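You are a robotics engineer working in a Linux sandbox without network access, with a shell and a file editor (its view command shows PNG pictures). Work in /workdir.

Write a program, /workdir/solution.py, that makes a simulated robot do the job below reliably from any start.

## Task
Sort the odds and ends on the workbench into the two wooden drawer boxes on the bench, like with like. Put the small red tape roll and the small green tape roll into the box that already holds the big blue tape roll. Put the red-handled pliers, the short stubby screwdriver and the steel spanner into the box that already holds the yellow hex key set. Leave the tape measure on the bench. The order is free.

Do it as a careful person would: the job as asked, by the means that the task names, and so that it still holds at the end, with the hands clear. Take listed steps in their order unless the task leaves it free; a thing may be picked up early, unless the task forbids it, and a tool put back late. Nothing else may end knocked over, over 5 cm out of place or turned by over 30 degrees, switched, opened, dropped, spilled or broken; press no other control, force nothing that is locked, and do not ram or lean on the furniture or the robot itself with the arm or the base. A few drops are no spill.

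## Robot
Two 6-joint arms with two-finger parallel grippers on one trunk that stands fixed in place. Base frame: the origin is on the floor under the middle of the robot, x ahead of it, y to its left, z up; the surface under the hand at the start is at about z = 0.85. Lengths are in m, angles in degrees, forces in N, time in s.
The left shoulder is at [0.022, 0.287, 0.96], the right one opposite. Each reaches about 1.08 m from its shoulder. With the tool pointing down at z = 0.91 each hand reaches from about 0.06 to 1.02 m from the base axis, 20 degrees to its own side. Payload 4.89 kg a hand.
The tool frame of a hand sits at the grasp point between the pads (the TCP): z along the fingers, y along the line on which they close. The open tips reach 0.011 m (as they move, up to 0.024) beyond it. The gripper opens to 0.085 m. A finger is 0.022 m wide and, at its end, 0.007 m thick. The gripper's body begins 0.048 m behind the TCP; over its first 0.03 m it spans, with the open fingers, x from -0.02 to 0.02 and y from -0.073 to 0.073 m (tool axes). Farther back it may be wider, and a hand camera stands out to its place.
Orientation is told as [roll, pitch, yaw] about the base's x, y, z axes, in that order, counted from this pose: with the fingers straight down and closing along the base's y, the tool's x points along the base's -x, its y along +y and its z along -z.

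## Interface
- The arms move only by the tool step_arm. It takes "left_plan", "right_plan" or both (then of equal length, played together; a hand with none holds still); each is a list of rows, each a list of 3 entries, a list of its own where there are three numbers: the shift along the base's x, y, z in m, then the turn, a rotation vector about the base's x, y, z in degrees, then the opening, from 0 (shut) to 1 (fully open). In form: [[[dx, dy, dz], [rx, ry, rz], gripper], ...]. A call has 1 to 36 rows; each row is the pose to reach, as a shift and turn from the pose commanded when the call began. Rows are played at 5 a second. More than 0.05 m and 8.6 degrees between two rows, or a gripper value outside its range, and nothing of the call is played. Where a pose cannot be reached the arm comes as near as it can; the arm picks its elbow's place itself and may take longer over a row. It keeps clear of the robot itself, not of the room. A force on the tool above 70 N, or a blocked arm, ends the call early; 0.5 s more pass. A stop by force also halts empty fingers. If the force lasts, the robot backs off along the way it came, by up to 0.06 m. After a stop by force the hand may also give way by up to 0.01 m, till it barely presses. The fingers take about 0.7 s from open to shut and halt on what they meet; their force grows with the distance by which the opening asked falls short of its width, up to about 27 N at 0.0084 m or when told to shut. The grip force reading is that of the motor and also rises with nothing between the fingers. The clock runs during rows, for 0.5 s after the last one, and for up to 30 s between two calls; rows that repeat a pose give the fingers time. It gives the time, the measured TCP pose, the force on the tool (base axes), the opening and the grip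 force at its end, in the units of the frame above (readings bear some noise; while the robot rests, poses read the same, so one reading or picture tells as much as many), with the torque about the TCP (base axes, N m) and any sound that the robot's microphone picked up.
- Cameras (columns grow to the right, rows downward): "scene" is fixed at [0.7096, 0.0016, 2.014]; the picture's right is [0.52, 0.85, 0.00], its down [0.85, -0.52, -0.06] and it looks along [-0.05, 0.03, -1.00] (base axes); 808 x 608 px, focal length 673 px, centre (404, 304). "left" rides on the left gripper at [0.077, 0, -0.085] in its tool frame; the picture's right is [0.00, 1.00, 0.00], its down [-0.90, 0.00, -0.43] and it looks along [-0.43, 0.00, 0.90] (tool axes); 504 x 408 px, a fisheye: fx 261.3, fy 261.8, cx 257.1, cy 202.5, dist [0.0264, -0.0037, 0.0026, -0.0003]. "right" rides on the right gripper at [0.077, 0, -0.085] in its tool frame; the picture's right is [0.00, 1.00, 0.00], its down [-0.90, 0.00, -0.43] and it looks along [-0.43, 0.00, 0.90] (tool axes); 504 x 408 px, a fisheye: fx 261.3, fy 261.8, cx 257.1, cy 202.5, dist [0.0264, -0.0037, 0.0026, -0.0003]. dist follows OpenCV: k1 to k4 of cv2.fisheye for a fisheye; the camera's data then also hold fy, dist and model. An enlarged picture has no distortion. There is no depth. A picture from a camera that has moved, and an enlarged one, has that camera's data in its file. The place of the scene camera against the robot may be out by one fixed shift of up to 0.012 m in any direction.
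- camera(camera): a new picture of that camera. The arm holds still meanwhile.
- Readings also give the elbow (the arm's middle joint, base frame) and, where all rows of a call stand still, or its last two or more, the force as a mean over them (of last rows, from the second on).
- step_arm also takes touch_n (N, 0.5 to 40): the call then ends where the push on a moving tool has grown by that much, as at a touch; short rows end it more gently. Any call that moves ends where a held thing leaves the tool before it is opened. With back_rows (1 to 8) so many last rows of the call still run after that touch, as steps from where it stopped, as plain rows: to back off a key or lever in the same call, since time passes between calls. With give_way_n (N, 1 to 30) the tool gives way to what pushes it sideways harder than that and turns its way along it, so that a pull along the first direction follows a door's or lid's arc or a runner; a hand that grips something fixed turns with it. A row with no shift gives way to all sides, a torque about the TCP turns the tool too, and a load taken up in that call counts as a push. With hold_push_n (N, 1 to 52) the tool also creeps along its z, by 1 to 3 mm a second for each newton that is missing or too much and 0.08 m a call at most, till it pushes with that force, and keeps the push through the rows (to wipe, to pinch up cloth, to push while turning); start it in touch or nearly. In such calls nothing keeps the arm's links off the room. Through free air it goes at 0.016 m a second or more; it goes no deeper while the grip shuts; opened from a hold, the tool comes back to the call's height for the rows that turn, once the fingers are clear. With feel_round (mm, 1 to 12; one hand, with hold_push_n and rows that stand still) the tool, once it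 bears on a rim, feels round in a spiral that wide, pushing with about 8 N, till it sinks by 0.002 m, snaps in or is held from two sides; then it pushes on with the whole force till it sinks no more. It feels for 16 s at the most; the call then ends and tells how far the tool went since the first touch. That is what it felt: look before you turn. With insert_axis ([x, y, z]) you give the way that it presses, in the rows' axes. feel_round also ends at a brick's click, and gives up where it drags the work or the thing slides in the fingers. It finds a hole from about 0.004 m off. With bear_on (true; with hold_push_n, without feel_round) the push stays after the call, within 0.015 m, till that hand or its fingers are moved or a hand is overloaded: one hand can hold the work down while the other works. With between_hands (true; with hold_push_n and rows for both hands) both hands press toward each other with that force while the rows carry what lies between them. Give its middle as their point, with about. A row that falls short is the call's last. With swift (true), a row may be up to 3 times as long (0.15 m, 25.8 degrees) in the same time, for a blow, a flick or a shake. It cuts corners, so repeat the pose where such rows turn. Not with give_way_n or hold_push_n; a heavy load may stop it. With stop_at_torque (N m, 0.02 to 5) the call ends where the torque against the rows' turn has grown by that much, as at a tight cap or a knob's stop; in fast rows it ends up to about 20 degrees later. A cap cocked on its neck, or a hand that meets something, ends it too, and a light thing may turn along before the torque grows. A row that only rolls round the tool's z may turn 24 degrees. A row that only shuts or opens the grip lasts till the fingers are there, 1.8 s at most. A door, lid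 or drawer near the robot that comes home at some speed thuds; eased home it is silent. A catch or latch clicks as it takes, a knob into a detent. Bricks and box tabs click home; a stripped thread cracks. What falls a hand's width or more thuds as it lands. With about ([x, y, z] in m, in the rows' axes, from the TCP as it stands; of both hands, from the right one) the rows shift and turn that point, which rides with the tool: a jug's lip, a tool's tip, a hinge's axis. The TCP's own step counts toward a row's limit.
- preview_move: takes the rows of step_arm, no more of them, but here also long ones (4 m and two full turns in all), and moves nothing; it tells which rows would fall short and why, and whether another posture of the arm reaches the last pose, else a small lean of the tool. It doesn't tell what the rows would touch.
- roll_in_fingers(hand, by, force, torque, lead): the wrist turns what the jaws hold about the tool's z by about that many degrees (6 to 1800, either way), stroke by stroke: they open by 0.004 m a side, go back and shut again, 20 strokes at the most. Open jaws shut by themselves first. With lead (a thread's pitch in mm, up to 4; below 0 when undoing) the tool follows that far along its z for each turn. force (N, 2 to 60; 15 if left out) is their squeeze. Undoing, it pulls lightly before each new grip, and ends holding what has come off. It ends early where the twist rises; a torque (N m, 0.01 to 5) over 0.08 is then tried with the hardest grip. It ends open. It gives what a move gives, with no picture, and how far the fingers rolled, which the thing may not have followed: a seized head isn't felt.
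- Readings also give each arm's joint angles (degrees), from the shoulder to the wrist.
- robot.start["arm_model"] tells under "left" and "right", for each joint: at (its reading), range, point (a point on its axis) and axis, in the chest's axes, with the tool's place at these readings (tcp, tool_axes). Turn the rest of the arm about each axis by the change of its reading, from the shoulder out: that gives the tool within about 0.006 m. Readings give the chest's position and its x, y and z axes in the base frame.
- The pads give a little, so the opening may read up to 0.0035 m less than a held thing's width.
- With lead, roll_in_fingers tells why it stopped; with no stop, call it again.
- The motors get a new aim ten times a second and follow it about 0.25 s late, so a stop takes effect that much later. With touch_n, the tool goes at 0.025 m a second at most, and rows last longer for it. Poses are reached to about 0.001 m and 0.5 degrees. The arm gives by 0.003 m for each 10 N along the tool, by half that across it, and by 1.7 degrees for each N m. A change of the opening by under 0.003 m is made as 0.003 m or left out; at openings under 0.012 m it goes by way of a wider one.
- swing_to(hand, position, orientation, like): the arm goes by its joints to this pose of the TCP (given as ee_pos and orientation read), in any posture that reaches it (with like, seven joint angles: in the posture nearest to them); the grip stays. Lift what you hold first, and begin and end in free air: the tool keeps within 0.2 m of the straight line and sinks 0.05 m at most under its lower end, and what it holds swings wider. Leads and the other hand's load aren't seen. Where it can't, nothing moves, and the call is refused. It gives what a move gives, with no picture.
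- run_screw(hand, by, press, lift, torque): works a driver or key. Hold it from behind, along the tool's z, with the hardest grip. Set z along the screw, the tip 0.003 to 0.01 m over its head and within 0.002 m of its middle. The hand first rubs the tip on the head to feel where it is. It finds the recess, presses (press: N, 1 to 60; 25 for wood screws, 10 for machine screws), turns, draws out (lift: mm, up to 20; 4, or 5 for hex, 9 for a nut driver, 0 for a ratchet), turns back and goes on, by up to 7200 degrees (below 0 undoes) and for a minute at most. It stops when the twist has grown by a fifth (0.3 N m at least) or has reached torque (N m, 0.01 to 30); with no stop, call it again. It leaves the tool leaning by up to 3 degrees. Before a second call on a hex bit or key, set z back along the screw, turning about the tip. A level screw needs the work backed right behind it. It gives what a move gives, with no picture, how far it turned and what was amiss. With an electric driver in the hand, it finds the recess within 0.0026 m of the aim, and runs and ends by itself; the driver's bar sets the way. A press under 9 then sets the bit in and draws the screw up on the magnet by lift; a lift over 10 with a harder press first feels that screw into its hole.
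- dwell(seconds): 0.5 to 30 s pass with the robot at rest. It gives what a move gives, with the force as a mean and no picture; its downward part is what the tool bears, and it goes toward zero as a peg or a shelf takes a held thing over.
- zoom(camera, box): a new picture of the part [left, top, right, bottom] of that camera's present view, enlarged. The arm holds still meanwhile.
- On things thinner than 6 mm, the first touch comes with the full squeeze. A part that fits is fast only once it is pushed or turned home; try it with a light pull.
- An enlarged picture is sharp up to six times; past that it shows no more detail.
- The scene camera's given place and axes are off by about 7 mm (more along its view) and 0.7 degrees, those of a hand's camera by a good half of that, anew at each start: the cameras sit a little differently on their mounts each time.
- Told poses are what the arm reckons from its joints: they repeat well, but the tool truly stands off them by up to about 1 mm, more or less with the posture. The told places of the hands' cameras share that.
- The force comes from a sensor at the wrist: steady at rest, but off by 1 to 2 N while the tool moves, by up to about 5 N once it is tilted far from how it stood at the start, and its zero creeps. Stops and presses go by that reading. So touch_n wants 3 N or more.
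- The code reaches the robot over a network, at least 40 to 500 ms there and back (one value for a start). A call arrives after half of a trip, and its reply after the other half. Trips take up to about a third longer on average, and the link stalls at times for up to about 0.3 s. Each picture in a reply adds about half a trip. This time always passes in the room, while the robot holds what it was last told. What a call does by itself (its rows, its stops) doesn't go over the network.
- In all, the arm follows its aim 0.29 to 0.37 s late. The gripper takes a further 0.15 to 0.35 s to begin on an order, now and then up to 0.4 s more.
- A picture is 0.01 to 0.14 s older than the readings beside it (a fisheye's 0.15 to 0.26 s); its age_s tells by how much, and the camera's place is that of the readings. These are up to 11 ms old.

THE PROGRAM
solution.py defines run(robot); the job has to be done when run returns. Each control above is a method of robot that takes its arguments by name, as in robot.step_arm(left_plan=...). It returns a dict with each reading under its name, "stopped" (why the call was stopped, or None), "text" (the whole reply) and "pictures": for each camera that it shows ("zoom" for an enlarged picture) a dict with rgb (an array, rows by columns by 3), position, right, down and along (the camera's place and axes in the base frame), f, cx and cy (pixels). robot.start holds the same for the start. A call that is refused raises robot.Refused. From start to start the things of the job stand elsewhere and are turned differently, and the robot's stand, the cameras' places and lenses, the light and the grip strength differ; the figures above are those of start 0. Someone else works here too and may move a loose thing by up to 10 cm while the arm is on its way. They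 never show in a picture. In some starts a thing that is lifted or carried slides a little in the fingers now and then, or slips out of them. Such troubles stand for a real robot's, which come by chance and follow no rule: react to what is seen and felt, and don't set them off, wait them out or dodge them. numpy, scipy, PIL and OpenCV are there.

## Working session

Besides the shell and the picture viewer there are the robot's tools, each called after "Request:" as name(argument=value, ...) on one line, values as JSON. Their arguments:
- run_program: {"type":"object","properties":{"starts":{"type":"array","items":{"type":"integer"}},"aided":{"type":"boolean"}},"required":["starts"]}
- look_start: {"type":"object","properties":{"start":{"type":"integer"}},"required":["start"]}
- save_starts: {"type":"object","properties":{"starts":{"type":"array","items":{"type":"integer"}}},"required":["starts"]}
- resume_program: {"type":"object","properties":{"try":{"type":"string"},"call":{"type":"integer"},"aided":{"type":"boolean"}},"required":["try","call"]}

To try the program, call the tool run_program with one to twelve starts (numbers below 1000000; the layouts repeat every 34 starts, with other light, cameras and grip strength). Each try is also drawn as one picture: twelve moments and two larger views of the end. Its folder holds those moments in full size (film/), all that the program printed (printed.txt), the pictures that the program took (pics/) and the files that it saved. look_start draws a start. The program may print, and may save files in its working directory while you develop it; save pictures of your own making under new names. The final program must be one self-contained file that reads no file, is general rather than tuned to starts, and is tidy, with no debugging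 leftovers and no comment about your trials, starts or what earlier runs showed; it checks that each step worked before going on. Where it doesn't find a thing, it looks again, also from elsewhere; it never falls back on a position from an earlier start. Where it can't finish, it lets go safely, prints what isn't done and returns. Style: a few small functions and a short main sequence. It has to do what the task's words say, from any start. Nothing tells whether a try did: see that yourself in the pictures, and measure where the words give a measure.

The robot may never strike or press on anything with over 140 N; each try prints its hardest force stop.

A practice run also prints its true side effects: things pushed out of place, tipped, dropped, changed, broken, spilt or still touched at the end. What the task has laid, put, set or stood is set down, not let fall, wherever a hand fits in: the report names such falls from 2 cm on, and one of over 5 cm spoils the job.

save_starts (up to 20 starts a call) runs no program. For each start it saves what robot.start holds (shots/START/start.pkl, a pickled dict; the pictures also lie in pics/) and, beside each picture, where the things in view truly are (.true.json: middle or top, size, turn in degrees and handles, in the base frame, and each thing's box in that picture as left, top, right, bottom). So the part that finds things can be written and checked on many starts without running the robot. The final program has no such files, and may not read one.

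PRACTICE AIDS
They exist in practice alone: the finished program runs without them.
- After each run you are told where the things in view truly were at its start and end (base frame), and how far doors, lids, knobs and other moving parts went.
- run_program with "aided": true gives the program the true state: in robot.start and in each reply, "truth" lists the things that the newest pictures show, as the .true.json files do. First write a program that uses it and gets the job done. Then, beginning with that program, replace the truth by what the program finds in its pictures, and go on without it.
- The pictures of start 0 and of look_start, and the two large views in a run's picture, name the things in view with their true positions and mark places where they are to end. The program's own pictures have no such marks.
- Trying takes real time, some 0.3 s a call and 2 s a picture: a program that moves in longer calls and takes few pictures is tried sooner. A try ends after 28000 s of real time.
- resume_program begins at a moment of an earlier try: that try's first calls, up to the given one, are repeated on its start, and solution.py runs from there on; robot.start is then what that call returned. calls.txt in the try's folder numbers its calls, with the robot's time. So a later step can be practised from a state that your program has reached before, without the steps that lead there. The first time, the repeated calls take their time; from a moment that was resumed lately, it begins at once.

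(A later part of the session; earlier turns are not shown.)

```bash
cd /workdir && ls -la . dev runs && wc -l dev/*.py && cat dev/motion.py
```

```text
.:
total 48
drwxr-xr-x  7 agent agent  4096 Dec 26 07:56 .
drwxr-xr-x 22 root  root   4096 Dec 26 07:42 ..
drwxr-xr-x  2 agent agent  4096 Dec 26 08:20 dev
drwxr-xr-x  2 agent agent  4096 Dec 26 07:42 pics
drwxr-xr-x 10 agent agent  4096 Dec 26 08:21 runs
drwxr-xr-x 22 agent agent  4096 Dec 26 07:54 shots
-rw-r--r--  1 agent agent 18411 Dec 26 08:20 solution.py
drwxr-xr-x  3 agent agent  4096 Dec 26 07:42 start0

dev:
total 14396
drwxr-xr-x 2 agent agent    4096 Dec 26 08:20 .
drwxr-xr-x 7 agent agent    4096 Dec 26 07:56 ..
-rw-r--r-- 1 agent agent 1631949 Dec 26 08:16 a.png
-rw-r--r-- 1 agent agent    5465 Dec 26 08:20 aided.py
-rw-r--r-- 1 agent agent    1691 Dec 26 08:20 arm.py
-rw-r--r-- 1 agent agent 2213142 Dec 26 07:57 b.png
-rw-r--r-- 1 agent agent    1142 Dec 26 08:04 geo.py
-rw-r--r-- 1 agent agent    1127 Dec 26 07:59 handview.py
-rw-r--r-- 1 agent agent    1154 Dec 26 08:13 layouts.py
-rw-r--r-- 1 agent agent 3485112 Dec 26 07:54 m1.png
-rw-r--r-- 1 agent agent 3617479 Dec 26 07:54 m2.png
-rw-r--r-- 1 agent agent 3710792 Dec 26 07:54 m3.png
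-rw-r--r-- 1 agent agent     520 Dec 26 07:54 mont.py
-rw-r--r-- 1 agent agent   11255 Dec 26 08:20 motion.py
-rw-r--r-- 1 agent agent    1492 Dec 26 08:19 o1.txt
-rw-r--r-- 1 agent agent    1494 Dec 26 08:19 o2.txt
-rw-r--r-- 1 agent agent    1245 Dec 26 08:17 simplan.py
-rw-r--r-- 1 agent agent     415 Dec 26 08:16 t.py
-rw-r--r-- 1 agent agent     635 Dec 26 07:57 tile.py
-rw-r--r-- 1 agent agent    2654 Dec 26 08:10 vis.py

runs:
total 40
drwxr-xr-x 10 agent agent 4096 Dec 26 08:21 .
drwxr-xr-x  7 agent agent 4096 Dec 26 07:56 ..
drwxr-xr-x  4 agent agent 4096 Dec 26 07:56 002_start0
drwxr-xr-x  4 agent agent 4096 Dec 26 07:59 003_start0
drwxr-xr-x  4 agent agent 4096 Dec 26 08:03 004_start0
drwxr-xr-x  4 agent agent 4096 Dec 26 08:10 005_start0
drwxr-xr-x  4 agent agent 4096 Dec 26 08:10 005_start1
drwxr-xr-x  4 agent agent 4096 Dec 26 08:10 005_start2
drwxr-xr-x  4 agent agent 4096 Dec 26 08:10 005_start4
drwxr-xr-x  4 agent agent 4096 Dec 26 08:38 006_start0
   97 dev/aided.py
   35 dev/arm.py
   19 dev/geo.py
   20 dev/handview.py
   20 dev/layouts.py
   11 dev/mont.py
  229 dev/motion.py
   15 dev/simplan.py
    7 dev/t.py
   12 dev/tile.py
   48 dev/vis.py
  513 total
import itertools
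from collections import namedtuple

import cv2
import numpy as np
from scipy.optimize import least_squares
from scipy.spatial.transform import Rotation

BENCH, FLOOR, RIM, CARRY = 0.85, 0.856, 0.93, 0.995
OPEN = 0.085
BLOCKED = 100
SHOULDER = {"left": (0.06, 0.42, 0.96), "right": (0.06, -0.42, 0.96)}
PARK = {"left": (0.40, 0.36, 1.25, 0, 0, 0), "right": (0.40, -0.52, 1.2, 0, 0, 0)}
SURVEY = {
    "right": [(.54, -.5, 1.1, 0, 0, 0), (.54, -.3, 1.1, 0, 0, 0), (.54, -.1, 1.1, 0, 0, 0),
              (.68, -.06, 1.1, 0, -8, 0), (.68, -.22, 1.1, 0, -8, 0), (.66, -.28, 1.1, 0, 0, -80),
              (.68, -.38, 1.1, 0, -8, 0), (.66, -.4, 1.1, 0, 0, 80), (.68, -.54, 1.1, 0, -8, 0)],
    "left": [(.52, .28, 1.15, 0, 0, 0), (.66, .28, 1.2, 0, -8, 0), (.66, .08, 1.2, 0, -8, 0),
             (.68, -.06, 1.1, 0, -8, 0), (.62, -.05, 1.1, 0, 0, -80), (.54, -.1, 1.1, 0, 0, 0),
             (.54, .08, 1.1, 0, 0, 0)]}


def walls(length, width):
    return [(i * (length - 12) / 2, j * (width - 12) / 2, 6 if i else length / 2, 6 if j else width / 2, 0, 80)
            for i, j in ((1, 0), (-1, 0), (0, 1), (0, -1))]


# x, y, half length, half width, rounding, height
SOLID = {"red tape": [(0, 0, 0, 0, 31, 19)], "green tape": [(0, 0, 0, 0, 31, 19)],
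         "pliers": [(-33, 0, 46, 20, 7, 16), (54, 0, 27, 6, 6, 13)],
         "screwdriver": [(-23, 0, 11, 0, 17, 33), (25, 0, 19, 0, 3, 33)],
         "spanner": [(-10, 0, 56, 3, 4, 8), (-77, 0, 0, 0, 10, 9), (73, 0, 0, 0, 15, 8)],
         "tape measure": [(2, 0, 31, 16, 5, 67)], "blue tape": [(0, 0, 0, 0, 56, 25)],
         "hex keys": [(0, 0, 53, 19, 0, 28)], "tape box": walls(324, 218), "tool box": walls(324, 204),
         "cabinet": [(0, 0, 167, 360, 0, 660)]}
Job = namedtuple("Job", "box slot along width raised roll pitches lean")
JOBS = {"pliers": Job("tool box", (-.035, -.003), (-.02, 0), .046, .002, 10, (0, 10, -10, 22, -22), (12, 5)),
        "spanner": Job("tool box", (-.035, .055), (-.04, .04), .012, .001, 14, (0, 8, -8, 18, -18), (20, 5)),
        "screwdriver": Job("tool box", (-.035, -.06), (-.034, -.012), .033, .006, 25, (0, 12, -12, 25, -25), (32, 12)),
        "red tape": Job("tape box", (-.052, -.047), (0, 0), .062, .002, 8, (0, 15, -15, 25, -25, 34, -34), (12, 14)),
        "green tape": Job("tape box", (-.052, .033), (0, 0), .062, .002, 8, (0, 15, -15, 25, -25, 34, -34), (12, 14))}


def turn(pose):
    return Rotation.from_euler("xyz", np.asarray(pose, float)[..., 3:], degrees=True)


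def spin(xy, yaw):
    c, s = np.cos(np.radians(yaw)), np.sin(np.radians(yaw))
    xy = np.asarray(xy)
    return np.stack([c * xy[..., 0] - s * xy[..., 1], s * xy[..., 0] + c * xy[..., 1]], -1)


def wrap(angle, period=360):
    return (angle + period / 2) % period - period / 2


def tip_reach(width):
    return np.sqrt(0.057 ** 2 - (width / 2 - 0.0063) ** 2) - 0.033


def hand_balls(width):
    y, z = width / 2, -tip_reach(width)
    elbow, knuckle = np.array([.008, y + .018, z + .052, .012]), np.array([.008, .056, .063 + .3 * width, .012])
    finger = np.array([(.007, y + .004, z + .004, .004), (.005, y + .006, z + .016, .007), (.005, y + .006, z + .032, .007),
                       elbow, (elbow + knuckle) / 2, knuckle])
    body = [(0, -.022, .075, .025), (0, .022, .075, .025), (.042, 0, .1, .022), (-.08, 0, .1, .023),
            (0, 0, .125, .042), (0, 0, .17, .044), (0, 0, .23, .05), (0, 0, .28, .05)]
    return np.vstack([finger * (i, j, 1, 1) for i in (1, -1) for j in (1, -1)] + [body])


def load_balls(world, name, grasp):
    x, y, z, yaw = world[name]
    balls = []
    for cx, cy, length, width, rounding, height in np.array(SOLID[name]) / 1000:
        radius = min(rounding, height / 2)
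        if length == 0:
            rim = spin([rounding - radius, 0], np.arange(0, 360, 45))
        else:
            rim = np.array([(a, b) for a in np.linspace(-length, length, 4) for b in {-width, width}])
        points = np.c_[spin(rim + (cx, cy), yaw) + (x, y), np.full(len(rim), z + height / 2)]
        balls.append(np.c_[turn(grasp).inv().apply(points - grasp[:3]), np.full(len(rim), radius)])
    return np.vstack(balls)


def wrist(side, poses):
    up = turn(poses).apply([0, 0, 1])
    centre = poses[:, :3] + 0.242 * up - SHOULDER[side]
    sign = 1 if side == "left" else -1
    heading = np.arctan2(centre[:, 1], centre[:, 0]) + sign * np.arcsin(0.134 / np.hypot(*centre[:, :2].T).clip(0.2))
    across = np.c_[-np.sin(heading), np.cos(heading), 0 * heading]
    ahead = np.cross(across, up)
    inner = centre - 0.1 * ahead / np.linalg.norm(ahead, axis=1, keepdims=True)
    slack = np.minimum(0.812 - np.linalg.norm(inner + sign * 0.134 * across, axis=1), (165 - abs(poses[:, 5] - np.degrees(heading))) / 1000)
    return np.stack([inner + sign * out * across for out in (0, 0.075, 0.146)], 1) + SHOULDER[side], slack


def blocks(world, skip):
    """rows x, y, yaw, half length, half width, rounding, top, hard"""
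    rows = [(*spin(part[:2], yaw) + (x, y), yaw, *part[2:5], z + part[5], name not in JOBS)
            for name, (x, y, z, yaw) in world.items() if name != skip for part in np.array(SOLID[name]) / 1000]
    edge = max(world[name][1] for name in world if name.endswith("box")) + 0.128
    return np.array(rows + [(1, edge + .5, 0, .65, .5, 0, 1.18, 1)])


def gaps(side, poses, balls, obstacles):
    joints, slack = wrist(side, poses)
    at = np.concatenate([poses[:, None, :3] + balls[:, :3] @ turn(poses).as_matrix().transpose(0, 2, 1), joints], 1)
    x, y, z = np.ascontiguousarray(at.transpose(2, 1, 0), "f4")
    radius = np.r_[balls[:, 3], .052, .045, .047].astype("f4")[:, None]
    out = []
    for cx, cy, yaw, length, width, rounding, top, _ in obstacles.astype("f4"):
        c, s = np.cos(np.radians(yaw)), np.sin(np.radians(yaw))
        a, b = abs(c * (x - cx) + s * (y - cy)) - length, abs(c * (y - cy) - s * (x - cx)) - width
        out.append((corner(corner(a, b) - rounding, z - top) - radius).min(0))
    return np.array(out).T, slack


def corner(a, b):
    return np.sqrt(a.clip(0) ** 2 + b.clip(0) ** 2) + np.maximum(a, b).clip(None, 0)


def risk(side, paths, balls, obstacles):
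    gap, slack = gaps(side, paths.reshape(-1, 6), balls, obstacles)
    gap, slack = gap.reshape(*paths.shape[:2], -1).min(1), slack.reshape(paths.shape[:2]).min(1)
    hard = obstacles[:, 7] > 0
    least = np.minimum(gap[:, hard].min(1) - 0.004, slack)
    return (((1 - gap / np.where(hard, 0.02, 0.012)).clip(0) ** 2) @ np.where(hard, 6, 1.5) + (1 - slack / 0.01).clip(0, 1) ** 2
            + (least < 0) * (BLOCKED - 1000 * least))


def search(cost, low, high):
    rng = np.random.default_rng(0)
    low, high = np.array(low, float), np.array(high, float)
    tries = rng.uniform(low, high, (600 * len(low), len(low)))
    for spread in (.15, .1, .06, .04, .02, .01):
        best = tries[np.argsort(cost(tries))[:30]]
        tries = np.r_[best, best.repeat(12, 0) + rng.normal(0, spread, (360, len(low))) * (high - low)].clip(low, high)
    costs = cost(tries)
    return tries[costs.argmin()], costs.min()


def approach(poses, steps=(0, .2, .5, 1)):
    poses = np.atleast_2d(poses)
    up = turn(poses).apply([0, 0, 1])
    lift = np.c_[up * ((CARRY - poses[:, 2]) / up[:, 2])[:, None], 0 * up]
    return poses[:, None] + np.array(steps)[:, None] * lift[:, None]


def pick_width(name):
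    return min(JOBS[name].width + 0.02, OPEN)


def plan_pick(side, world, name, pitch):
    job, (x, y, z, yaw) = JOBS[name], world[name]
    width, height = pick_width(name), SOLID[name][0][5] / 1000
    balls, obstacles = hand_balls(width), blocks(world, name)

    def poses(p):
        along, roll, heading = p.T
        if not name.endswith("tape"):
            heading = wrap(yaw + 180 * np.round((heading - yaw) / 180))
        pose = np.c_[np.zeros((len(p), 3)), roll, 0 * roll + pitch, heading]
        axes = turn(pose).as_matrix()
        pose[:, 2] = z + tip_reach(width) * axes[:, 2, 2] + abs(axes[:, 2, :2]) @ (.011, width / 2 + .007)
        rise = (pose[:, 2] - z - height / 2) / axes[:, 2, 2]
        pose[:, :2] = (x, y) + spin(np.c_[along, 0 * along], yaw) + axes[:, :2, 2] * rise[:, None]
        return pose

    def cost(p):
        pose = poses(p)
        return (risk(side, approach(pose), balls, obstacles) + abs(p[:, 1]) / job.roll + abs(pitch) / max(job.pitches)
                + 0.5 * (pose[:, 5] / 180) ** 2 + ((p[:, 0] - np.mean(job.along)) / 0.03) ** 2)
    best, price = search(cost, (job.along[0], -job.roll, -180), (job.along[1], job.roll, 180))
    return poses(best[None])[0], price


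def plan_place(side, world, name, grasp, in_box=True):
    job, load = JOBS[name], load_balls(world, name, grasp)
    balls, obstacles = np.r_[load, hand_balls(job.width + 0.009)], blocks(world, name)
    if in_box:
        x, y, _, yaw = world[job.box]
        half, slot, floor = np.array((0.12, 0.075)), job.slot, FLOOR
    else:
        x, y, yaw, half, slot, floor = 0.6, -0.1, 0, np.array((0.08, 0.15)), (0, 0), BENCH
    middle = turn(grasp).inv().apply(world[name][:3] - grasp[:3])

    def poses(p):
        pose = np.c_[np.zeros((len(p), 3)), grasp[3:5] + p[:, 2:4], p[:, 4]]
        axes = turn(pose).as_matrix()
        pose[:, :2] = (x, y) + spin(p[:, :2], yaw) - (axes @ middle)[:, :2]
        pose[:, 2] = floor - (axes[:, 2] @ balls[:, :3].T - balls[:, 3]).min(1)
        return pose

    def cost(p):
        return (risk(side, approach(poses(p)), balls, obstacles) + ((p[:, 2:4] / job.lean) ** 2).sum(1)
                + (((p[:, :2] - slot) / (0.05, 0.015)) ** 2).sum(1) + 0.3 * (p[:, 4] / 180) ** 2
                + (in_box and job.box == "tool box") * (wrap(p[:, 4] - yaw, 180) / 15) ** 2)
    limit = np.r_[half, job.lean, 170]
    best, price = search(cost, -limit, limit)
    return poses(best[None])[0], price


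def landing(world, name, grasp, place, floor):
    mid = place[:3] + (turn(place) * turn(grasp).inv()).apply(world[name][:3] - grasp[:3])
    return np.array([mid[0], mid[1], floor, wrap(world[name][3] + place[5] - grasp[5])])


def plan(world, name):
    best = BLOCKED, None
    for pitch, side in itertools.product(JOBS[name].pitches, SHOULDER):
        grasp, price = plan_pick(side, world, name, pitch)
        for in_box, detour in ((True, 0), (False, 8)):
            if price + detour < best[0]:
                total = price + detour + plan_place(side, world, name, grasp, in_box)[1]
                best = min(best, (total, (side, grasp, in_box)), key=lambda option: option[0])
    return best[1]


def route(side, world, name, start, goal, balls):
    hub = np.array([0.58, 0.25 * SHOULDER[side][1]])
    shares = np.array(list(itertools.product((0, .2, .4, .7, 1), repeat=2)))
    stops = np.tile(np.array([start, start, goal, goal], float), (len(shares), 1, 1))
    stops[:, 1:3, :2] += shares[..., None] * (hub - stops[:, 1:3, :2])
    paths = np.concatenate(np.linspace(stops[:, :-1], stops[:, 1:], 15, axis=2).swapaxes(0, 1), 1)
    obstacles = blocks(world, name)
    cost = (risk(side, paths, balls, obstacles) + risk(side, paths[:, 18:27], balls + (0, 0, 0, .02), obstacles).clip(None, 3)
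            + np.linalg.norm(np.diff(stops[..., :3], axis=1), axis=2).sum(1))
    return cost.min(), stops[cost.argmin(), 1:]
```

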